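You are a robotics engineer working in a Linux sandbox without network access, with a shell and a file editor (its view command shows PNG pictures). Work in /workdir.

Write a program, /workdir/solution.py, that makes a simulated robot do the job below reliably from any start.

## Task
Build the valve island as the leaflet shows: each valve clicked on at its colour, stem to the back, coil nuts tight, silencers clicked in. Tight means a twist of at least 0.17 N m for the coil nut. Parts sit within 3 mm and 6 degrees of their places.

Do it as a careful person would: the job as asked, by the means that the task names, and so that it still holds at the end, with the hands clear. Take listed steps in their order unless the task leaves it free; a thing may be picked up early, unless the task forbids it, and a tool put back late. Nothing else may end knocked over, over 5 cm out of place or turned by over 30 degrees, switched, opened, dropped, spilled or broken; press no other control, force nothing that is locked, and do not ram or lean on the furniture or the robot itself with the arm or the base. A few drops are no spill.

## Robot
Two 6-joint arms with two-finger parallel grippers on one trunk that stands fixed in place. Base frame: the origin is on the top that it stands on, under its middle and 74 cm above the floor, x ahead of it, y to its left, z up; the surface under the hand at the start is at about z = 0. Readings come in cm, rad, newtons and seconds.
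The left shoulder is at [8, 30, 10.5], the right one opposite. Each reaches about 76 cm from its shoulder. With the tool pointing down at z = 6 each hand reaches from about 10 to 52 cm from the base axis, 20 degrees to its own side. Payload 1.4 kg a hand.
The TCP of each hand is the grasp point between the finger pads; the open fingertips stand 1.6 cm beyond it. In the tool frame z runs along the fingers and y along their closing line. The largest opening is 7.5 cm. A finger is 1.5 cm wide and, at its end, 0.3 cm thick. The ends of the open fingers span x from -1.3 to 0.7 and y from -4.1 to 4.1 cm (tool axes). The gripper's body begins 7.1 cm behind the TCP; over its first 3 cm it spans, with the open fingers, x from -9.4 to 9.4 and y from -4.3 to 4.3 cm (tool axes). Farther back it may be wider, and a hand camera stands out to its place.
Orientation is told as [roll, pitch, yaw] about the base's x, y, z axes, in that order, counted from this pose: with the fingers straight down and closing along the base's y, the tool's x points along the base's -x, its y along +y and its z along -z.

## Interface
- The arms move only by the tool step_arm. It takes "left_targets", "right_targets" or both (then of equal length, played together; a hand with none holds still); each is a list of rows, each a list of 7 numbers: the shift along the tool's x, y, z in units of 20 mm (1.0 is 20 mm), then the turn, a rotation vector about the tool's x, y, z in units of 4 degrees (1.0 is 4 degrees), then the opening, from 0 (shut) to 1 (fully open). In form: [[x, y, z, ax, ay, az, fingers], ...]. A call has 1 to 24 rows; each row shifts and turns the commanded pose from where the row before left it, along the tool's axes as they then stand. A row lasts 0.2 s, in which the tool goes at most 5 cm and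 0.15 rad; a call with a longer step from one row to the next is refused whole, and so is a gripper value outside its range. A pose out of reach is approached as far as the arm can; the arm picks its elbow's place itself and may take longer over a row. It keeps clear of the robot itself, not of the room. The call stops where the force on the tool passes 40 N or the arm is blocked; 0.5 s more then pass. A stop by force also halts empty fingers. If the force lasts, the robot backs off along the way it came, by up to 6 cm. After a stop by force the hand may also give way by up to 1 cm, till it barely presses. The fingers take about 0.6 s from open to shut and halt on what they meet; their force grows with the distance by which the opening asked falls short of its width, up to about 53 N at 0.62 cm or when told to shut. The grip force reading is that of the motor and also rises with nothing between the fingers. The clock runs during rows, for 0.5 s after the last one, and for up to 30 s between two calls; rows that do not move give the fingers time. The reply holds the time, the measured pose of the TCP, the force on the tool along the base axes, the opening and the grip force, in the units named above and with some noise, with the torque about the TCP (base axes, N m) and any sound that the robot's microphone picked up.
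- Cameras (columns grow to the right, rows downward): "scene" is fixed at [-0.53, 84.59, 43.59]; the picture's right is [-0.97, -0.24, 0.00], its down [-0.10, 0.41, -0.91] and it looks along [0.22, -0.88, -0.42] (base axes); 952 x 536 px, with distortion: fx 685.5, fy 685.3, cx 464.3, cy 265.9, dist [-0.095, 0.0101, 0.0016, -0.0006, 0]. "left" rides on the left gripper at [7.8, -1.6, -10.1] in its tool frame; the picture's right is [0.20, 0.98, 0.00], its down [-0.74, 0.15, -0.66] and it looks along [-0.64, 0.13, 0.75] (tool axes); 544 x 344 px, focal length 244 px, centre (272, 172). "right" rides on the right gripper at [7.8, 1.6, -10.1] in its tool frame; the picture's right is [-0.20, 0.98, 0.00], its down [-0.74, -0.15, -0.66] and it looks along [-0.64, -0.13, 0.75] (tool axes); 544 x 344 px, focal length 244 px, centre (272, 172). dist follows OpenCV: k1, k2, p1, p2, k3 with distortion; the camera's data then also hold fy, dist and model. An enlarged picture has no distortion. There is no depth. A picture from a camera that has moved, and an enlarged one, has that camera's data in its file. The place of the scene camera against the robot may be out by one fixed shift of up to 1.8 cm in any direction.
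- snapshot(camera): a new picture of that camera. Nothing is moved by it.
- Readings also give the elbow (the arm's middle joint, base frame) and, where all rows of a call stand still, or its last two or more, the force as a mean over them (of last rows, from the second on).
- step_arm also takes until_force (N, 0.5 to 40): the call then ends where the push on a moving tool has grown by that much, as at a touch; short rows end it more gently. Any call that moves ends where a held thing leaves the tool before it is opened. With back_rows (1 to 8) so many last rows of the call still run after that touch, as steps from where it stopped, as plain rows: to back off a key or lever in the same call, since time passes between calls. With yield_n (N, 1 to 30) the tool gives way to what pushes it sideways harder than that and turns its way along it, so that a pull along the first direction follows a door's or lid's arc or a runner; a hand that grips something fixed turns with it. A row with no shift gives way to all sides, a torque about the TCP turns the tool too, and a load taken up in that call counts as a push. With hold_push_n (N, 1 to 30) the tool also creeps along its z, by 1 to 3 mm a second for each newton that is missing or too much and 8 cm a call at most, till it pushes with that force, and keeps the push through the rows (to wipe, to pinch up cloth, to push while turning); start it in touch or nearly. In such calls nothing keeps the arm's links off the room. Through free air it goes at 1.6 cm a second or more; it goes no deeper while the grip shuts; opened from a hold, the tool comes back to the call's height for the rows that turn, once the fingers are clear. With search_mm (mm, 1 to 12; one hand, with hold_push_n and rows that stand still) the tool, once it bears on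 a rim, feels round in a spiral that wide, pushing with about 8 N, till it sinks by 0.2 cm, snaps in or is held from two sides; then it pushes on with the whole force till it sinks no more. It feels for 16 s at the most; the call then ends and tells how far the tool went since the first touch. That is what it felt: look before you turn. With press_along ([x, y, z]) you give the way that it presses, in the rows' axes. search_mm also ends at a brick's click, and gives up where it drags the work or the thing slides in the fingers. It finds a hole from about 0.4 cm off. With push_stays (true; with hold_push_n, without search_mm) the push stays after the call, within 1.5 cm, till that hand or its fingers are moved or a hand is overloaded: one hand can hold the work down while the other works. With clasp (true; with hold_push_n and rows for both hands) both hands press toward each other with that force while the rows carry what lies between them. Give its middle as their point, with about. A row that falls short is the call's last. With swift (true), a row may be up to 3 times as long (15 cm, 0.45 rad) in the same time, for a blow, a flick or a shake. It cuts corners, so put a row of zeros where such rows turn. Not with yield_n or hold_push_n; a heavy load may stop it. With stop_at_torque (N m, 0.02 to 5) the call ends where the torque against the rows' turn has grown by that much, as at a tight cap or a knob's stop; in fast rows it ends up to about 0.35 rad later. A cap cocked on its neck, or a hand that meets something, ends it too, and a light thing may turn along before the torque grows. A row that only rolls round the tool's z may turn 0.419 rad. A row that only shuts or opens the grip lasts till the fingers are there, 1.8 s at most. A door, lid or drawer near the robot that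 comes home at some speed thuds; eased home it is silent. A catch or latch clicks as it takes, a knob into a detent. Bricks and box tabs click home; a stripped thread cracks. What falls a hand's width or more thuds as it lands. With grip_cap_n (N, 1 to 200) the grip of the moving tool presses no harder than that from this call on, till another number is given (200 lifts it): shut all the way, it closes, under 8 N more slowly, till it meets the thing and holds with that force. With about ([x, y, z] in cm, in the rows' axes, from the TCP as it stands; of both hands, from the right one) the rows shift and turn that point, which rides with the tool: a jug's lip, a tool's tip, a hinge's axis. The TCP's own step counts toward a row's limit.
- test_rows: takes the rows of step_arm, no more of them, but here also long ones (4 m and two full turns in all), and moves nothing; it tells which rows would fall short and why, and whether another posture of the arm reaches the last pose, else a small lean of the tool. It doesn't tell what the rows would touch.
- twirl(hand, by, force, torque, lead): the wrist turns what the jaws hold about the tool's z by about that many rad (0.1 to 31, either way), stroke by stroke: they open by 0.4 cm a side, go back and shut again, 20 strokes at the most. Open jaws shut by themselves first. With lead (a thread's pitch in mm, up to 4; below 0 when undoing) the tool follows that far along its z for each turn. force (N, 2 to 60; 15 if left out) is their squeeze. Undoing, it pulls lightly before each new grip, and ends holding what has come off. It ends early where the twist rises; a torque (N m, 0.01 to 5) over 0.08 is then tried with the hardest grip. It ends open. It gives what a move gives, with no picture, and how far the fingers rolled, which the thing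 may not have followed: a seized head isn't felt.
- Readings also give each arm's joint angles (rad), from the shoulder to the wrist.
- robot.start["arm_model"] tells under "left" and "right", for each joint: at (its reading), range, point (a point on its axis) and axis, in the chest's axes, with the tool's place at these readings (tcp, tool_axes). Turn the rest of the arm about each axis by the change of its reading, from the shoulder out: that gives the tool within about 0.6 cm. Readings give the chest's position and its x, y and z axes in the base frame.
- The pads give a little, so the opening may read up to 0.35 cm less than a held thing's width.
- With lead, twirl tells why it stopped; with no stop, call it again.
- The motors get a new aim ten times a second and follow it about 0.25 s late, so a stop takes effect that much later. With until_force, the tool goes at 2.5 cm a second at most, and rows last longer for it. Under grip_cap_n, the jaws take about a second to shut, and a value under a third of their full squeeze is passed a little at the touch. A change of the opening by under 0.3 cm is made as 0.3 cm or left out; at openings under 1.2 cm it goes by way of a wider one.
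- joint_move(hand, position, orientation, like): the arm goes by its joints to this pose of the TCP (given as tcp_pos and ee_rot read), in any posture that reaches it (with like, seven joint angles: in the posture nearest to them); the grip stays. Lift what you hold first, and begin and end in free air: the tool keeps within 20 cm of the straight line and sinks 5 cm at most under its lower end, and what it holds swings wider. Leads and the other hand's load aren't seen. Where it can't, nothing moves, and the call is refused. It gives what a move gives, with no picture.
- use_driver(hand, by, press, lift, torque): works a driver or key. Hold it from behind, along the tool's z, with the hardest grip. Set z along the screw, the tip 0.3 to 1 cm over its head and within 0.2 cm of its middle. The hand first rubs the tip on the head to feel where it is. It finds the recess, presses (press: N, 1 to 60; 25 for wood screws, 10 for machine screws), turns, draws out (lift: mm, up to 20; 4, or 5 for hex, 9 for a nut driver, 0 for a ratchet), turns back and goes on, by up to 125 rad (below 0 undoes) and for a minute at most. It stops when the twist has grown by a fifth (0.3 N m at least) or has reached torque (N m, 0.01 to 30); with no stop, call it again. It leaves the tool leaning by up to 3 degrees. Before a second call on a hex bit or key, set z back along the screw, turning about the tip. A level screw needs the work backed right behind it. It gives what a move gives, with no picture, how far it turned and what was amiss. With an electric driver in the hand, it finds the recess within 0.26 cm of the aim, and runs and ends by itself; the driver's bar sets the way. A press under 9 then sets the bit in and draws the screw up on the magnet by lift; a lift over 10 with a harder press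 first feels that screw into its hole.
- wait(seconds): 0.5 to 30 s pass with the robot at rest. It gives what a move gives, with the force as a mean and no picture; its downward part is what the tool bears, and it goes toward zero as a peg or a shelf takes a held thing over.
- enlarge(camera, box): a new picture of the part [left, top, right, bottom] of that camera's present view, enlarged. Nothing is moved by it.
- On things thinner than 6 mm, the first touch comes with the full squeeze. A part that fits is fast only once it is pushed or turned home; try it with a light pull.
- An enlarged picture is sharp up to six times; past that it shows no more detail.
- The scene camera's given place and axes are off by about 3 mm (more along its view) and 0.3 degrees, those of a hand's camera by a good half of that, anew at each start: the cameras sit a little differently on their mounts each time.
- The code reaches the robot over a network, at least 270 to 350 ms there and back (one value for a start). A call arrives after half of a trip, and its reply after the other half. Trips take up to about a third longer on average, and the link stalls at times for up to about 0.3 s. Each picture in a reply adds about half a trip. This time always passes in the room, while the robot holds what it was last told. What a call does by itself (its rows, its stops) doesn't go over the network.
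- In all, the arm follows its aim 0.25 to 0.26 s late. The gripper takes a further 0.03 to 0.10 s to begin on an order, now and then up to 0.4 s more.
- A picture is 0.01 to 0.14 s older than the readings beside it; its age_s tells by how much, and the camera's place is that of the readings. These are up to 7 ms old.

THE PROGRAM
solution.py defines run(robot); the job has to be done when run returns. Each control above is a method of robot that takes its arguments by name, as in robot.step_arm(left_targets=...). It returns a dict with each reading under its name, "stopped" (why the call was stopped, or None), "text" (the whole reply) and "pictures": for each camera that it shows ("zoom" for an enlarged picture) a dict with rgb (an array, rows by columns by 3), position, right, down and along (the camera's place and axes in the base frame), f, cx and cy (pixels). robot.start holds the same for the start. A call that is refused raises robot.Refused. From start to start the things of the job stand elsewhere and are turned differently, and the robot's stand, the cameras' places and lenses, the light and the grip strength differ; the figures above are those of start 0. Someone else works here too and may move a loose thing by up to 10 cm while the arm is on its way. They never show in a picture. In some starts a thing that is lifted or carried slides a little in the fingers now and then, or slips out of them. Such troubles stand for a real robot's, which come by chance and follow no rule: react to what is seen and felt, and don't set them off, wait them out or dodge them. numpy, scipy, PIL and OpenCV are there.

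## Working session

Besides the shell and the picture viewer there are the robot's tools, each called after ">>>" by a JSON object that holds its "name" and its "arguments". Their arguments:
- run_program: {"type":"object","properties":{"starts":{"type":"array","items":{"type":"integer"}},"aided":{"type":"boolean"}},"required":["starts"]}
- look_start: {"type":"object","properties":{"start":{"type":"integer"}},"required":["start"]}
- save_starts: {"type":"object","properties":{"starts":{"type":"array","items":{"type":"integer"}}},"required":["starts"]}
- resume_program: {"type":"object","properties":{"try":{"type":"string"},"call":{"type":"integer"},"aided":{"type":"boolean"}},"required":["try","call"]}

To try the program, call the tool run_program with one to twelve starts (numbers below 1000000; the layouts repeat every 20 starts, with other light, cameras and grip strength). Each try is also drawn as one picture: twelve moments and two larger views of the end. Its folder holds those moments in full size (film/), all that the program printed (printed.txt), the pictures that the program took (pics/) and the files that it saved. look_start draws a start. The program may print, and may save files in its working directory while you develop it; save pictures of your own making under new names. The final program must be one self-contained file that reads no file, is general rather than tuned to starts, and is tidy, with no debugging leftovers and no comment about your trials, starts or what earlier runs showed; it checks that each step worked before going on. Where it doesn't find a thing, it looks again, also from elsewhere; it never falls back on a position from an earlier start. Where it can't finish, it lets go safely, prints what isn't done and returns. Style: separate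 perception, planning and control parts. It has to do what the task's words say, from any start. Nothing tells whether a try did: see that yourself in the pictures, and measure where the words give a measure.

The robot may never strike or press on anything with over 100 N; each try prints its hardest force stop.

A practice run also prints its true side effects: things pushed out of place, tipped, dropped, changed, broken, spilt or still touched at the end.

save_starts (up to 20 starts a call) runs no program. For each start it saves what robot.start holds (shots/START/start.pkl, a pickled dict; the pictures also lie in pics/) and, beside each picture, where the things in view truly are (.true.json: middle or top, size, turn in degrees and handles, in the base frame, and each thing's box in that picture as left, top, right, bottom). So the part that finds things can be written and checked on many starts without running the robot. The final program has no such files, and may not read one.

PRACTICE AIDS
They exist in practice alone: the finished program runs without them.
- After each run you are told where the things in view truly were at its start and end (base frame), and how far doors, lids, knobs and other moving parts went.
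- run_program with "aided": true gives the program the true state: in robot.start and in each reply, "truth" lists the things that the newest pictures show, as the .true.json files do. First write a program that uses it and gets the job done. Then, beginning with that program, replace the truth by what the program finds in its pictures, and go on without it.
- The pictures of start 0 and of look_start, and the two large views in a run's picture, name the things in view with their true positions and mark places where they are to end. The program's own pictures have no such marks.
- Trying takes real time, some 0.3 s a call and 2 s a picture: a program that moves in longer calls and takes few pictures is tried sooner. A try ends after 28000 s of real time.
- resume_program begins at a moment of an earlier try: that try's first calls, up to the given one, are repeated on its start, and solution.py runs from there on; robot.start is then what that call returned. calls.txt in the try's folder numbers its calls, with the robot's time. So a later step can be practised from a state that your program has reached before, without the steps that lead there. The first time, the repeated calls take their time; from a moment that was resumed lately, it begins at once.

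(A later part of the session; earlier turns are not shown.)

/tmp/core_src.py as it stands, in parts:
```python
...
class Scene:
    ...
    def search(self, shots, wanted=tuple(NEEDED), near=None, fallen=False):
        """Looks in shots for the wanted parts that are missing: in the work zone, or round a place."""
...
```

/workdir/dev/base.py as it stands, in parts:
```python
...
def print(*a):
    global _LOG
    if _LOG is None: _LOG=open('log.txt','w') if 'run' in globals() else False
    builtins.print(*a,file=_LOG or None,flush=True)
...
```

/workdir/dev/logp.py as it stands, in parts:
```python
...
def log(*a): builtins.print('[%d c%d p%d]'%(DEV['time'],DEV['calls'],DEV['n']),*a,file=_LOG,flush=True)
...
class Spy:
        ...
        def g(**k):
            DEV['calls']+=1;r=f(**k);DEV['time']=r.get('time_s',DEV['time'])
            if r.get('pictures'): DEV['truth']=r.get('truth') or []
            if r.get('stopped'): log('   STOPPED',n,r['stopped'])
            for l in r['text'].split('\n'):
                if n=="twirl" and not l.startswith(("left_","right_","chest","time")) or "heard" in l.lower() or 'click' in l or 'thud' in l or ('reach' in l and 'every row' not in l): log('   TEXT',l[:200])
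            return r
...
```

View /workdir/v/a.png

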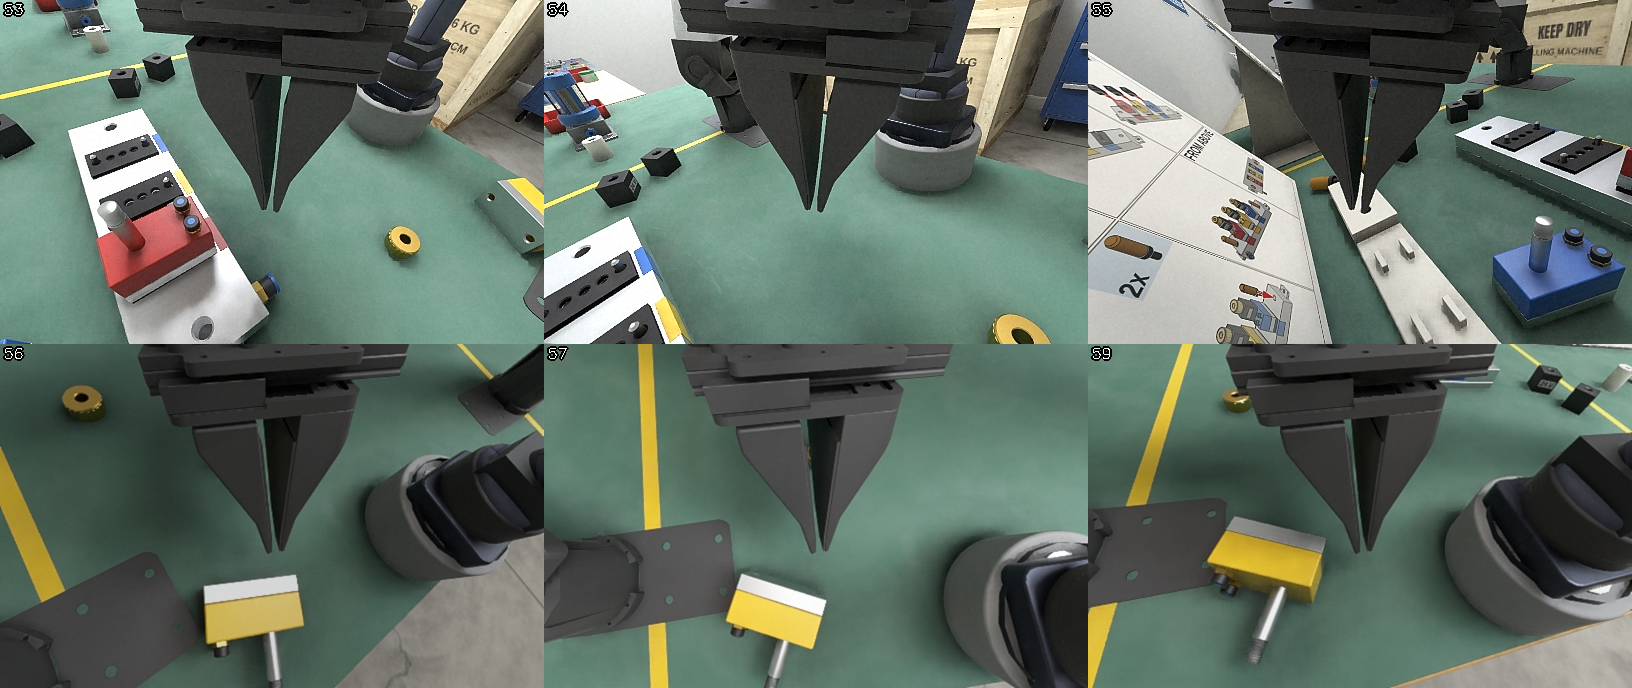

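```bash
cd /workdir; cat > dev/f3.py <<'E'
import glob,re,sys
n=0
for d in sorted(glob.glob('/workdir/runs/0[3-9]*/log.txt')):
    L=open(d).read().split('\n')
    if not any('STATE p3' in l for l in L): continue
    n+=1;take='';grasp='';k=0;g=[]
    for i,l in enumerate(L):
        if '] take ' in l: take=re.sub(r'shift \[.*?\] ','',l.split('] take ')[1]);take=re.sub(r' q 0.*(yaw \S+ tilt \d+).*->',r' \1 ->',take);k=0;g=[]
        if 'at grasp' in l: grasp=l.split('at grasp')[1]
        m=re.search(r'grip q (\S+) share \S+ \[(.*)\]',l)
        if m:
            v=[float(x) for x in m[2].split()];k+=1;g.append(v)
            if (k>1 and (max(map(abs,v[:3]))>.3 or max(map(abs,v[3:]))>5)) or max(map(abs,v[:3]))>.6 or max(map(abs,v[3:]))>8:
                if 'push' not in L[i-1] and 'entered' not in L[i-1]: print(d[14:-8],'SLID',k,take,m[1],v)
        if 'STOPPED' in l and 'left the tool' in l or 'has slipped' in l: print(d[14:-8],'OUT',k,re.search(r'row \d+|slipped',l)[0],'thud' if 'thud' in L[i+1] else '',take,grasp,g[:1])
print(n)
E
python dev/f3.py
```

```text
031_start4 OUT 0 row 12  yellow valve left tilt 15 open 7.5 yaw -63.0 tilt 0 -> 0.0  [-0.13  0.06  0.01] width 5.55 5.6 56.6 []
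031_start4 OUT 0 row 10  coil right tilt 0 open 4.8 yaw -162.0 tilt 0 -> -5.8  [-0.14 -0.01 -0.18] width 2.73 2.8 56.2 []
031_start4 SLID 2 coil right tilt 0 open 4.8 yaw 30.0 tilt 0 -> -5.8 0.87 [0.05, -0.02, 0.4, -0.41, -5.11, 0.3]
031_start7 SLID 1 gasket right tilt 15 open 5.0 yaw -90.0 tilt 0 -> 5.8 0.81 [-0.37, -0.05, -0.71, 2.1, -0.58, -1.26]
031_start8 SLID 2 silencer left tilt 37 open 3.8 yaw 35.0 tilt 91 -> 10.85 0.87 [0.62, -0.02, -0.25, -0.38, -1.2, -0.5]
031_start9 SLID 2 red valve left tilt 0 open 5.2 yaw -91.0 tilt 0 -> 5.8 0.84 [0.06, 0.01, 0.43, 0.19, -2.54, 0.12]
031_start9 OUT 0 row 13  blue valve right tilt 0 open 5.2 yaw 170.0 tilt 0 -> -5.8  [-0.06  0.06 -0.  ] width 3.16 3.2 57.7 []
031_start9 SLID 2 silencer right tilt 45 open 3.8 yaw -130.0 tilt 91 -> -10.85 0.80 [-0.38, -0.14, 0.15, 0.04, -0.15, -0.08]
037_start10 OUT 0 row 4  gasket left tilt 7 open 5.0 yaw -90.0 tilt 0 -> 0.0  [0.04 0.05 0.04] width 2.92 3.0 11.9 []
037_start14 SLID 2 blue valve left tilt 37 open 7.5 yaw 110.0 tilt 90 -> None 0.87 [-0.26, -0.01, 0.63, -0.12, 2.49, 0.01]
037_start17 OUT 0 row 9  coil right tilt 0 open 4.8 yaw 66.0 tilt 0 -> None  [ 0.03  0.   -0.03] width 2.75 2.8 56.2 []
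037_start17 OUT 1 row 7  coil right tilt 0 open 4.8 yaw 72.0 tilt 0 -> None  [-0.12 -0.03 -0.01] width 2.75 2.8 56.1 [[-0.2, -0.11, -0.04, 0.11, -0.47, 0.02]]
037_start19 OUT 1 row 8  coil nut left tilt 7 open 4.4 yaw 86.0 tilt 0 -> -5.8  [ 0.07 -0.08  0.15] width 2.11 2.4 52.9 [[0.32, 0.12, 0.3, -0.13, 1.38, 0.04]]
039_start23 OUT 0 row 7  red valve left tilt 0 open 5.2 yaw -151.0 tilt 0 -> 5.8  [-0.02  0.08 -0.  ] width 3.15 3.2 55.6 []
039_start23 SLID 1 red valve left tilt 0 open 5.2 yaw -151.0 tilt 0 -> 5.8 0.60 [-0.14, 0.27, 2.17, -2.82, -22.03, 3.19]
039_start23 SLID 2 red valve left tilt 0 open 5.2 yaw -151.0 tilt 0 -> 5.8 0.75 [-0.7, 0.2, 0.61, -1.36, -0.47, -1.17]
039_start24 SLID 1 coil nut left tilt 17 open 4.4 yaw 165.0 tilt 0 -> 0.0 0.91 [-0.17, -0.02, 0.04, -0.21, 10.42, 0.05]
039_start25 SLID 30 coil nut left tilt 0 open 4.4 yaw -37.0 tilt 0 -> 5.8 0.89 [0.31, 0.11, -0.43, -0.11, -1.27, -0.05]
039_start27 SLID 1 gasket left tilt 7 open 5.0 yaw -91.0 tilt 0 -> 0.0 0.64 [-0.12, -0.04, 0.75, -0.65, 9.04, 0.26]
039_start27 SLID 2 gasket left tilt 7 open 5.0 yaw -91.0 tilt 0 -> 0.0 0.86 [0.91, 0.04, -0.34, -0.07, -7.73, 0.43]
039_start5 SLID 2 gasket right tilt 0 open 5.0 yaw -90.0 tilt 0 -> 5.8 0.39 [-0.1, -0.08, -0.31, 0.22, 3.32, 0.03]
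039_start5 SLID 3 gasket right tilt 0 open 5.0 yaw -90.0 tilt 0 -> 5.8 0.69 [-1.27, -0.17, 0.02, -2.0, 10.4, 1.04]
039_start5 SLID 2 yellow valve right tilt 37 open 7.5 yaw -30.0 tilt 90 -> None 0.85 [0.35, -0.18, -0.21, 0.48, 0.88, -0.09]
041_start21 SLID 1 silencer left tilt 7 open 3.8 yaw -90.0 tilt 0 -> -10.85 0.84 [0.01, -0.02, -0.61, -0.51, -1.96, 0.07]
041_start28 SLID 2 silencer right tilt 45 open 3.8 yaw 179.0 tilt 91 -> -10.85 0.83 [-0.32, -0.18, 0.24, 2.2, 6.25, 1.1]
041_start29 SLID 3 gasket left tilt 7 open 5.0 yaw -90.0 tilt 0 -> 5.8 0.85 [-1.09, -0.07, 0.19, -2.84, 0.81, 0.7]
041_start29 OUT 0 row 7  blue valve right tilt 0 open 5.2 yaw 70.0 tilt 0 -> -5.8  [ 0.1  -0.03 -0.13] width 3.17 3.2 58.0 []
041_start29 OUT 4 row 19  coil nut right tilt 0 open 4.4 yaw -77.0 tilt 0 -> -5.8  [-0.22 -0.34 -0.04] width 2.12 2.4 57.0 [[-0.08, -0.05, -0.32, -0.17, 0.65, -0.0]]
041_start29 OUT 4 row 8  coil nut right tilt 0 open 4.4 yaw -77.0 tilt 0 -> -5.8  [-0.22 -0.34 -0.04] width 2.12 2.4 57.0 [[-0.08, -0.05, -0.32, -0.17, 0.65, -0.0]]
041_start30 SLID 2 blue valve left tilt 0 open 5.2 yaw -81.0 tilt 0 -> -5.8 0.87 [0.03, 0.01, 0.86, 0.07, -2.86, -0.16]
041_start30 OUT 0 row 9  coil right tilt 0 open 4.8 yaw 71.0 tilt 0 -> 0.0  [0.12 0.03 0.1 ] width 2.73 2.8 53.1 []
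041_start32 SLID 1 gasket right tilt 14 open 5.0 yaw -92.0 tilt 0 -> 5.8 0.78 [-0.19, 0.04, -0.68, 0.59, 0.29, -1.91]
041_start32 SLID 2 blue valve right tilt 0 open 5.2 yaw 89.0 tilt 0 -> -5.8 0.89 [0.01, -0.03, 0.32, -0.29, -3.79, -0.25]
052_start101 OUT 0 row 9  yellow valve left tilt 0 open 5.2 yaw 168.0 tilt 0 -> 0.0  [ 0.13 -0.07 -0.01] width 3.14 3.2 59.0 []
052_start101 OUT 0 row 8  blue valve left tilt 37 open 7.5 yaw 109.0 tilt 90 -> None  [0.06 0.02 0.06] width 5.54 5.6 58.5 []
052_start101 OUT 4 row 14  coil nut left tilt 0 open 4.4 yaw 67.0 tilt 0 -> -5.8  [-0.03  0.06  0.08] width 2.14 2.4 58.3 [[0.14, -0.1, -0.03, -0.07, -0.35, 0.0]]
052_start104 SLID 2 red valve right tilt 0 open 5.2 yaw -151.0 tilt 0 -> 5.8 0.87 [0.06, -0.01, 0.44, -0.5, -3.52, 0.14]
052_start104 SLID 2 blue valve left tilt 15 open 7.5 yaw -88.0 tilt 0 -> -5.8 0.86 [0.12, 0.01, 0.31, 0.27, -0.65, 0.17]
052_start106 SLID 2 gasket left tilt 7 open 5.0 yaw -90.0 tilt 0 -> -5.8 0.92 [0.12, 0.08, 0.35, 0.09, -1.46, -0.56]
052_start106 OUT 1 row 8 thud yellow valve left tilt 37 open 7.5 yaw 70.0 tilt 90 -> None  [ 0.08 -0.06  0.23] width 5.55 5.6 59.7 [[-0.31, 0.06, 0.27, -0.18, -1.22, -0.28]]
052_start29 SLID 3 gasket left tilt 7 open 5.0 yaw -90.0 tilt 0 -> 5.8 0.72 [-0.98, -0.03, 0.17, -2.41, -0.5, 0.32]
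052_start29 SLID 2 gasket left tilt 15 open 5.0 yaw -90.0 tilt 0 -> 0.0 0.92 [0.14, -0.01, 0.31, 0.16, -2.71, 0.02]
052_start29 SLID 2 red valve left tilt 0 open 5.2 yaw -110.0 tilt 0 -> 5.8 0.81 [0.02, 0.01, 0.4, 0.26, -1.95, 0.16]
052_start29 SLID 2 silencer right tilt 45 open 3.8 yaw 73.0 tilt 91 -> -10.85 0.64 [0.14, 0.04, 0.57, 0.16, 11.56, 0.31]
52
```

```bash
cd /workdir; wc -l src/*; cat dev/build.sh; cat src/a_geometry.py src/b_models.py
```

```text
   297 src/a_geometry.py
   146 src/b_models.py
   246 src/c_vision.py
   211 src/d_detect.py
   318 src/e_scene.py
   192 src/f_kinematics.py
   449 src/g_planning.py
   209 src/h_control.py
   278 src/i_skills.py
   353 src/j_fitting.py
   108 src/k_job.py
  2807 total
#!/bin/bash
# build.sh: final program.  build.sh extra...: development program with logging and extras
cd /workdir
if [ $# -eq 0 ]; then cat src/[a-z]_*.py | grep -v '#dev$' > solution.py; else cat src/[a-z]_*.py "$@" > solution.py; fi
python -m py_compile solution.py
"""Builds the valve island: gaskets, valves, coils, coil nuts and silencers, in the leaflet's order.

The file has these parts: geometry, models of the things, perception, the arms' kinematics,
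planning, control and the job itself. Lengths are in cm, angles in rad; a pose is a 4 x 4 matrix.
"""
import collections
import contextlib
import copy
import functools
import itertools
import math
import re

import cv2
import numpy as np
from scipy import ndimage
from scipy.spatial import ConvexHull

# ======================================================================================
# Geometry
# ======================================================================================

X, Y, Z = np.eye(3)
CROSS = np.vstack([np.eye(3), -np.eye(3)])
DEG = math.pi / 180
SHINY = {"metal": ("mirror", "deck"), "black plastic": ("black", "sheen")}


def unit(v):
    return v / (np.linalg.norm(v) + 1e-12)


def wrap(angle):
    return (angle + math.pi) % (2 * math.pi) - math.pi


def rotation(vector):
    return cv2.Rodrigues(np.array(vector, float))[0]


def rotvec(R):
    axis = np.array([R[2, 1] - R[1, 2], R[0, 2] - R[2, 0], R[1, 0] - R[0, 1]]) / 2
    sine, cosine = np.linalg.norm(axis), (R[0, 0] + R[1, 1] + R[2, 2] - 1) / 2
    if cosine < -0.999:
        return cv2.Rodrigues(np.ascontiguousarray(R))[0].ravel()
    return axis * (math.atan2(sine, cosine) / sine if sine > 1e-9 else 1.0)


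def aligning(a, b):
    """The least rotation that takes direction a to direction b."""
    axis = np.cross(a, b)
    return rotation(unit(axis) * math.atan2(np.linalg.norm(axis), a @ b))


def angle_between(a, b):
    return math.atan2(np.linalg.norm(np.cross(a, b)), a @ b)


def frame(p=(0, 0, 0), R=None):
    T = np.eye(4)
    T[:3, 3] = p
    if R is not None:
        T[:3, :3] = R
    return T


def turned(vector):
    return frame(R=rotation(vector))


def shifted(T, shift):
    return frame(T[:3, 3] + shift, T[:3, :3])


def inverse(T):
    return frame(-T[:3, :3].T @ T[:3, 3], T[:3, :3].T)


def moved(T, points):
    return np.asarray(points) @ T[:3, :3].T + T[:3, 3]


def from_step(step):
    """A pose from three shifts and a rotation vector."""
    return frame(step[:3], rotation(step[3:]))


def to_step(T):
    return np.r_[T[:3, 3], rotvec(T[:3, :3])]


def between(A, B, share):
    turn = rotvec(A[:3, :3].T @ B[:3, :3])
    return frame(A[:3, 3] + share * (B[:3, 3] - A[:3, 3]), A[:3, :3] @ rotation(share * turn))


def separation(A, B):
    """Distance and angle between two poses."""
    step = to_step(inverse(A) @ B)
    return np.linalg.norm(step[:3]), np.linalg.norm(step[3:])


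def skew(v):
    return np.array([[0, -v[2], v[1]], [v[2], 0, -v[0]], [-v[1], v[0], 0]])


def adjoint(T):
    """Carries a small step from the frame T to its parent frame."""
    R = T[:3, :3]
    return np.block([[R, skew(T[:3, 3]) @ R], [np.zeros((3, 3)), R]])


def spread(shift, turn):
    """A covariance of small steps from its standard deviations."""
    return np.diag(np.r_[np.broadcast_to(shift, 3), np.broadcast_to(turn, 3)] ** 2.0)


class Solid:
    """A convex solid: what lies behind all its planes and, with a radius, within it of its axis."""

    def __init__(self, material, planes, corners, lines=(), axis=None, rims=(), weight=1.0):
        self.material, self.weight = material, weight
        self.planes = np.array(planes, float)
        self.corners = np.array(corners, float)
        self.lines, self.axis, self.rims = lines, axis, rims
        self.middle = (self.corners.min(0) + self.corners.max(0)) / 2
        self.reach = np.linalg.norm(self.corners - self.middle, axis=1).max()
        self.side_material = material

    def placed(self, T):
        """The same solid at a pose."""
        normals = self.planes[:, :3] @ T[:3, :3].T
        axis = self.axis and (moved(T, self.axis[0]), T[:3, :3] @ self.axis[1], self.axis[2])
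        solid = Solid(self.material, np.c_[normals, self.planes[:, 3] + normals @ T[:3, 3]], moved(T, self.corners),
                      [moved(T, line) for line in self.lines], axis, self.rims, self.weight)
        solid.side_material = self.side_material
        return solid

    def hit(self, origin, rays):
        """Depth and face at which the rays enter; the depth is infinite for a miss."""
        slope = rays @ self.planes[:, :3].T
        slope[np.abs(slope) < 1e-9] = 1e-9
        depth = (self.planes[:, 3] - self.planes[:, :3] @ origin) / slope
        enter = np.where(slope < 0, depth, -np.inf)
        near, face = enter.max(1), enter.argmax(1)
        far = np.where(slope > 0, depth, np.inf).min(1)
        if self.axis is not None:
            foot, along, radius = self.axis
            offset = origin - foot
            offset = offset - (offset @ along) * along
            across = rays - np.outer(rays @ along, along)
            a, b = (across ** 2).sum(1) + 1e-12, across @ offset
            root = b * b - a * (offset @ offset - radius ** 2)
            half = np.sqrt(np.maximum(root, 0))
            side = np.where(root > 0, (-b - half) / a, np.inf)
            face = np.where(side > near, len(self.planes), face)
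            near, far = np.maximum(near, side), np.minimum(far, (-b + half) / a)
        return np.where((near < far) & (near > 0), near, np.inf), face

    def face(self, number, R):
        """What a face looks like when the solid is turned by R: shiny ones mirror the mat, or from above the light."""
        if number == len(self.planes):
            return self.side_material
        if self.material in SHINY:
            return SHINY[self.material][int(R[2] @ self.planes[number, :3] > 0.5)]
        return self.material

    def distance(self, points):
        """Distance of points from the solid, below zero inside it."""
        beyond = points @ self.planes[:, :3].T - self.planes[:, 3]
        if self.axis is not None:
            foot, along, radius = self.axis
            offset = points - foot
            beyond = np.c_[beyond, np.linalg.norm(offset - np.outer(offset @ along, along), axis=1) - radius]
        if beyond.shape[1] not in (3, 6):
            return beyond.max(1)
        return np.linalg.norm(np.maximum(beyond, 0), axis=1) + np.minimum(beyond.max(1), 0)

    def outline(self, eye, spacing):
        """Points on the edges that an eye may see, with their tangents."""
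        points, tangents, lines = [np.zeros((0, 3))], [np.zeros((0, 3))], list(self.lines)
        if self.axis is not None:
            foot, along, radius = self.axis
            toward = eye - foot - ((eye - foot) @ along) * along
            u = unit(toward)
            v = np.cross(along, u)
            count = max(12, int(2 * math.pi * radius / spacing))
            angle = (np.arange(count)[:, None] + 0.5) * 2 * math.pi / count
            for height in self.rims:
                points.append(foot + height * along + radius * (np.cos(angle) * u + np.sin(angle) * v))
                tangents.append(np.cos(angle) * v - np.sin(angle) * u)
            length = self.planes[0, 3] + self.planes[1, 3]
            cosine = radius / (np.linalg.norm(toward) + 1e-9)
            if length > 0.2 and cosine < 1:
                for sign in (1, -1):
                    side = foot + radius * (cosine * u + sign * math.sqrt(1 - cosine ** 2) * v)
                    lines.append((side, side + length * along))
        for a, b in lines:
            count = max(1, int(np.linalg.norm(b - a) / spacing))
            points.append(a + (np.arange(count)[:, None] + 0.5) / count * (b - a))
            tangents.append(np.tile(unit(b - a), (count, 1)))
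        return np.vstack(points), np.vstack(tangents)

    def skin(self, spacing):
        """Points spread over the solid's surface."""
        hull = ConvexHull(self.corners, qhull_options="QJ")
        points = []
        for a, b, c in self.corners[hull.simplices]:
            n = int(max(np.linalg.norm(b - a), np.linalg.norm(c - a), np.linalg.norm(c - b)) / spacing * 2) + 1
            points += [a + (b - a) * i / n + (c - a) * j / n for i in range(n + 1) for j in range(n + 1 - i)]
        points = np.vstack([self.corners[::1 if self.axis is None else 2], points])
        return points[np.sort(np.unique(np.round(points / spacing), axis=0, return_index=True)[1])]


def box(material, x, y, z, bevel=0.0, weight=1.0):
    """A box from its extents; a bevel draws its edges in."""
    low, high = np.array([x, y, z], float).T
    planes = [np.r_[s * a, s * (high if s > 0 else low) @ a] for a in (Z, X, Y) for s in (1, -1)]
    corners = np.array(list(itertools.product(x, y, z)), float)
    inner = corners - 0.4 * bevel * np.sign(corners - (low + high) / 2)
    lines = [(inner[i], inner[j]) for i, j in itertools.combinations(range(8), 2)
             if (i ^ j) in (1, 2, 4) and np.linalg.norm(inner[i] - inner[j]) > 0.05]
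    flat = int(np.argmin(high - low))
    if (high - low)[flat] < 0.05:
        lines = [(a, b) for a, b in lines if a[flat] > (low + high)[flat] / 2]
    return Solid(material, planes, corners, lines, weight=weight)


def cylinder(material, foot, radius, length, along=Z, rims=(0, 1), weight=1.0, side=None):
    foot, along = np.array(foot, float), np.array(along, float)
    u = unit(np.cross(along, (0.3, 0.5, 0.8)))
    ring = [radius * (math.cos(a) * u + math.sin(a) * np.cross(along, u)) for a in np.arange(16) * math.pi / 8]
    planes = [np.r_[along, along @ foot + length], np.r_[-along, -along @ foot]]
    corners = np.vstack([foot + ring, foot + length * along + ring])
    solid = Solid(material, planes, corners, axis=(foot, along, radius),
                  rims=[length * r for r in rims], weight=weight)
    solid.side_material = side or material
    return solid


def disc(material, middle, radius, along=Z, weight=1.0):
    """A round mark or the mouth of a hole on a face."""
    return cylinder(material, middle, radius, 0.004, along, rims=(1,), weight=weight)


def polytope(material, corners, lines=()):
    corners = np.array(corners, float)
    planes = np.unique(np.round(ConvexHull(corners).equations, 5), axis=0) * (1, 1, 1, -1)
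    return Solid(material, planes, corners, [(corners[i], corners[j]) for i, j in lines])


class Shape:
    """A rigid thing made of solids; marks show in pictures but take up no room."""

    def __init__(self, solids, marks=()):
        self.solids, self.marks = list(solids), list(marks)
        self.visible = self.solids + self.marks
        self.corners = np.vstack([s.corners for s in self.solids])
        self.low, self.high = self.corners.min(0), self.corners.max(0)
        self.middle = (self.low + self.high) / 2
        self.reach = np.linalg.norm(self.corners - self.middle, axis=1).max()

    def skin(self):
        return np.vstack([self.corners[::2]] + [s.skin(1.0) for s in self.solids])

    def distance(self, points):
        return np.min([s.distance(points) for s in self.solids], axis=0)

    def joined(self, other, T):
        """This shape with another fixed to it at a pose."""
        return Shape(self.solids + [s.placed(T) for s in other.solids], self.marks + [s.placed(T) for s in other.marks])


def cast(bodies, origin, rays):
    """What unit rays meet first among (shape, pose) bodies: depth, body, solid and face numbers."""
    depth = np.full(len(rays), np.inf)
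    what = np.full((len(rays), 3), -1)
    for b, (shape, pose) in enumerate(bodies):
        start, local = moved(inverse(pose), origin), rays @ pose[:3, :3]
        for s, solid in enumerate(shape.visible):
            offset = solid.middle - start
            close = np.flatnonzero(offset @ offset - (local @ offset) ** 2 < solid.reach ** 2)
            if len(close):
                found, face = solid.hit(start, local[close])
                nearer = found < depth[close]
                index = close[nearer]
                depth[index], what[index, 0], what[index, 1], what[index, 2] = found[nearer], b, s, face[nearer]
    return depth, what


def materials(bodies, what):
    """The material of each face that cast has met."""
    _, first, index = np.unique((what + 1) @ (65536, 256, 1), return_index=True, return_inverse=True)
    names = ["none" if body < 0 else bodies[body][0].visible[solid].face(face, bodies[body][1][:3, :3])
             for body, solid, face in what[first]]
    return np.array(names, str)[index]


# ======================================================================================
# Models of the things. Each has its origin at the middle of its foot, z up and x to the back.
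# ======================================================================================

COLOURS = ("red", "yellow", "blue")
STATIONS = (5.8, 0.0, -5.8)
PORTS = (10.85, -10.85)
DECK = 2.6
PIN_PITCH, PIN_HEIGHT = 2.1, 1.2
GASKET_HEIGHT = 0.4
VALVE_HEIGHT, STEM_X, STEM_TOP = 3.0, 1.0, 6.7
VALVE_TOP = DECK + GASKET_HEIGHT + VALVE_HEIGHT
COIL_HEIGHT, NUT_HEIGHT = 2.8, 1.3
SPIGOT, SILENCER_HEIGHT = 1.4, 5.0
POSTS, POST_TOP = (6.0, 0.0, -6.0), 1.4
SOCKETS, SOCKET_FLOOR = (-12.0, -17.0), 0.4
LEAFLET_SLOPE = 1.9
FINGER_TIP, FULL_OPENING = 1.6, 7.5


def manifold_shape(colours):
    solids = [box("metal", (-3.6, 3.6), (-12.4, 12.4), (0, DECK)),
              box("metal", (-1.6, 1.6), (-14.4, 14.4), (0, 0.4), weight=0),
              cylinder("any", (-3.6, PORTS[0], 1.5), 0.8, 2.0, -X, weight=0)]
    solids += [cylinder("steel", (0, y, 0.4), 0.6, 0.6, weight=0) for y in (13.5, -13.5)]
    marks = [disc("any", (0, y, DECK), 0.65) for y in PORTS]
    for y, colour in zip(STATIONS, colours):
        solids += [cylinder("steel", (x, y, DECK), 0.25, PIN_HEIGHT, weight=0) for x in (-PIN_PITCH, PIN_PITCH)]
        marks += [disc("any", (x, y, DECK), 0.3) for x in (-1, 0, 1)]
        marks += [box(colour, (-3.61, -3.0), (y - 1.5, y + 1.5), (1.1, DECK + 0.01))]
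    return Shape(solids, marks)


def valve_shape(colour):
    solids = [box(colour, (-2.8, 2.8), (-1.6, 1.6), (1.0, VALVE_HEIGHT), bevel=0.05),
              box("metal", (-2.8, 2.8), (-1.6, 1.6), (0, 1.0), bevel=0.05),
              cylinder("steel", (STEM_X, 0, VALVE_HEIGHT), 0.45, 2.7, rims=()),
              cylinder("steel", (STEM_X, 0, STEM_TOP - 1), 0.4, 1, rims=(0.97,))]
    for y in (0.8, -0.8):
        solids += [cylinder("any", (-2.0, y, VALVE_HEIGHT), 0.48, 0.35, weight=0),
                   cylinder("any", (-2.0, y, VALVE_HEIGHT + 0.35), 0.42, 0.43, side="black", rims=(1,))]
    return Shape(solids)


def finger_shape(sign):
    """A finger in the tool's frame, with its pad at y = 0."""
    tip = [(x, sign * y, z) for x, y, z in (
        (0.6, 0, 1.6), (0.6, 0.25, 1.6), (-0.7, 0, 1.6), (-0.7, 0.25, 1.6),
        (0.65, 0, -0.7), (0.65, 0.75, -0.7), (-2.7, 0, -0.7), (-2.7, 0.75, -0.7))]
    blade = tip[4:] + [(x, sign * y, z) for x, y, z in (
        (0.7, 0.3, -6.0), (0.7, 2.3, -6.0), (-5.6, 0.3, -4.0), (-5.6, 1.7, -4.0), (-6, 0.3, -6.0), (-6, 2.3, -6.0))]
    root = [(x, sign * y, z) for y in (0.3, 2.3) for x, z in (
        (0.7, -6.0), (0.7, -7.2), (-5.6, -4.0), (-9.4, -5.6), (-9.4, -7.2))]
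    return Shape([polytope("finger", corners) for corners in (tip, blade, root)])


TABLE = Shape([box("mat", (-30, 90), (-120, 120), (-5, 0), weight=0)])
TRUNK = Shape([cylinder("any", (0, 0, 0), 5.2, 7), cylinder("any", (0, 0, 0), 3.7, 60, unit(Z - 0.25 * X))])
ARM_BASE = Shape([box("any", (-3.5, 3.5), (-10.3, 10.3), (0, 8.3))])
RACK = Shape([box("white", (-2.4, 2.4), (-9.5, 9.5), (0, 0.6)), box("white", (-2.4, 2.4), (-19.5, -9.5), (0, 1.8))]
             + [box("white", (-1.8, 1.8), (y - 0.8, y + 0.8), (0.6, POST_TOP), weight=0) for y in POSTS],
             [disc("any", (0, y, 1.8), 0.6) for y in SOCKETS])
FINGERS = {sign: finger_shape(sign) for sign in (1, -1)}
PALM = Shape([box("finger", (-9.4, 0.8), (-4.3, 4.3), (-9.4, -6.4)),
              box("finger", (-9.3, -7.0), (-2.0, 2.0), (-11.4, -9.4)),
              cylinder("finger", (-4.4, 0, -21), 3.0, 11.6)])


def hand_bodies(tool, width):
    return [(PALM, tool)] + [(FINGERS[s], tool @ frame(Y * s * width / 2)) for s in (1, -1)]


def spins(count):
    return np.array([turned(Z * 2 * math.pi * k / count) for k in range(count)])


# Where a part belongs on the manifold: x and z, how far above that it first meets its guides, from how far above
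# it is let go, the most that the tool may lean, and the push in N that takes it home.
Seat = collections.namedtuple("Seat", "x z entry drop tilt push")

# Where a part can be gripped: point, closing axis, width, how far the fingertips may pass the point, how far they
# may be off to a side, and what it costs to choose this.
Pinch = collections.namedtuple("Pinch", "point axis width depths aside cost")


class Kind:
    """A sort of part.

    ways: the turns after which it can rest, each with the yaw after which it looks the same again
    usual: how many of these ways occur unless it has fallen
    alike: the turns about its own z that change nothing
    stored: its height above the table where the rack holds it
    """

    def __init__(self, name, colour, shape, ways, usual, alike, pinches, seat, stored=None):
        self.name, self.colour, self.shape, self.usual, self.stored = name, colour, shape, usual, stored
        self.alike, self.pinches, self.seat = spins(alike), pinches, seat
        self.round = alike > 4
        self.body = shape.solids[0].middle
        self.rests = [(self._resting(turn), period) for turn, period in ways]

    def seated(self, y, above=0.0):
        """Its pose on the manifold at a station or port."""
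        return frame((self.seat.x, y, self.seat.z + above))

    def _resting(self, turn):
        R = rotation(turn)
        return frame(np.r_[-(R @ self.body)[:2], -(self.shape.corners @ R.T)[:, 2].min()], R)


FULL, HALF, QUARTER, UPRIGHT = 2 * math.pi, math.pi, math.pi / 2, np.zeros(3)
GASKET = Kind("gasket", "black",
              Shape([box("black", (-2.8, 2.8), (-1.5, 1.5), (0, GASKET_HEIGHT))],
                    [disc("any", (x, 0, GASKET_HEIGHT), 0.3, weight=0.3) for x in (-PIN_PITCH, -1, 0, 1, PIN_PITCH)]),
              [(UPRIGHT, HALF)], 1, 2,
              [Pinch((0, 0, 0.2), Y, 3.0, (0.1, 0.3, 0.5), 0, 0), Pinch((0, 0, 0.2), X, 5.6, (0.1, 0.3, 0.5), 0, 2.5)],
              Seat(0, DECK, PIN_HEIGHT, 0.9, 0.45, 0), stored=POST_TOP)
VALVES = {colour: Kind(colour + " valve", colour, valve_shape(colour),
                       [(UPRIGHT, FULL), (X * QUARTER, FULL), (-X * QUARTER, FULL), (Y * QUARTER, FULL), (-Y * QUARTER, FULL)],
                       3, 1, [Pinch((0, 0, 1.6), Y, 3.2, (0.6, 1.1), 0, 0), Pinch((0, 0, 1.5), X, 5.6, (0.2, 0.6, 1.1), 0.7, 0.3)],
                       Seat(0, DECK + GASKET_HEIGHT, PIN_HEIGHT - GASKET_HEIGHT, 0, 0.3, 33))
          for colour in COLOURS}
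COIL = Kind("coil", "black",
            Shape([box("black plastic", (-1.4, 1.4), (-1.4, 1.4), (0, COIL_HEIGHT))],
                  [disc("hole", (0, 0, COIL_HEIGHT), 0.56, weight=0.4), disc("hole", (0, 0, 0), 0.56, -Z, weight=0.4),
                   box("any", (-1.41, 1.41), (-1.1, 1.1), (0.95, 1.85), weight=0),
                   box("any", (-1.1, 1.1), (-1.41, 1.41), (0.95, 1.85), weight=0)]),
            [(UPRIGHT, QUARTER), (X * QUARTER, HALF)], 1, 1,
            [Pinch((0, 0, 1.4), axis, 2.8, (0.3, 0.9), 0.6, 0) for axis in (X, Y)],
            Seat(STEM_X, VALVE_TOP, STEM_TOP - VALVE_HEIGHT, 0, 0.3, 0))
NUT = Kind("coil nut", "brass",
           Shape([cylinder("polished brass", (0, 0, 0.1), 1.22, NUT_HEIGHT - 0.2, side="knurl", rims=(0,)),
                  cylinder("polished brass", (0, 0, 0), 1.125, NUT_HEIGHT, rims=(1,))],
                 [disc("any", (0, 0, NUT_HEIGHT), 0.48)]),
           [(UPRIGHT, 0), (X * QUARTER, HALF)], 1, 24, [Pinch((0, 0, 0.65), Y, 2.4, (0.1, 0.35), 0, 0)],
           Seat(STEM_X, VALVE_TOP + COIL_HEIGHT, STEM_TOP - VALVE_HEIGHT - COIL_HEIGHT, 0, 0.15, 22))
SILENCER = Kind("silencer", "orange",
                Shape([cylinder("sinter", (0, 0, SPIGOT + 0.57), 0.9, SILENCER_HEIGHT - SPIGOT - 0.77),
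                       cylinder("sinter", (0, 0, SILENCER_HEIGHT - 0.2), 0.7, 0.199, rims=(1,), weight=0.5),
                       cylinder("black", (0, 0, SPIGOT), 0.95, 0.57, rims=(0,)), cylinder("black", (0, 0, 0), 0.5, SPIGOT)]),
                [(UPRIGHT, 0), (Y * QUARTER, FULL), (Y * HALF, 0)], 2, 36,
                [Pinch((0, 0, 3.5), Y, 1.8, (0.5, 1.1), 0, 0), Pinch((0, 0, 2.5), Z, 5.0, (0.2, 0.6), 0.4, 0.3)],
                Seat(0, DECK - SPIGOT, SPIGOT, 0, 0.95, 33), stored=SOCKET_FLOOR)
NEEDED = {GASKET: 3, **{kind: 1 for kind in VALVES.values()}, COIL: 3, NUT: 3, SILENCER: 2}
```

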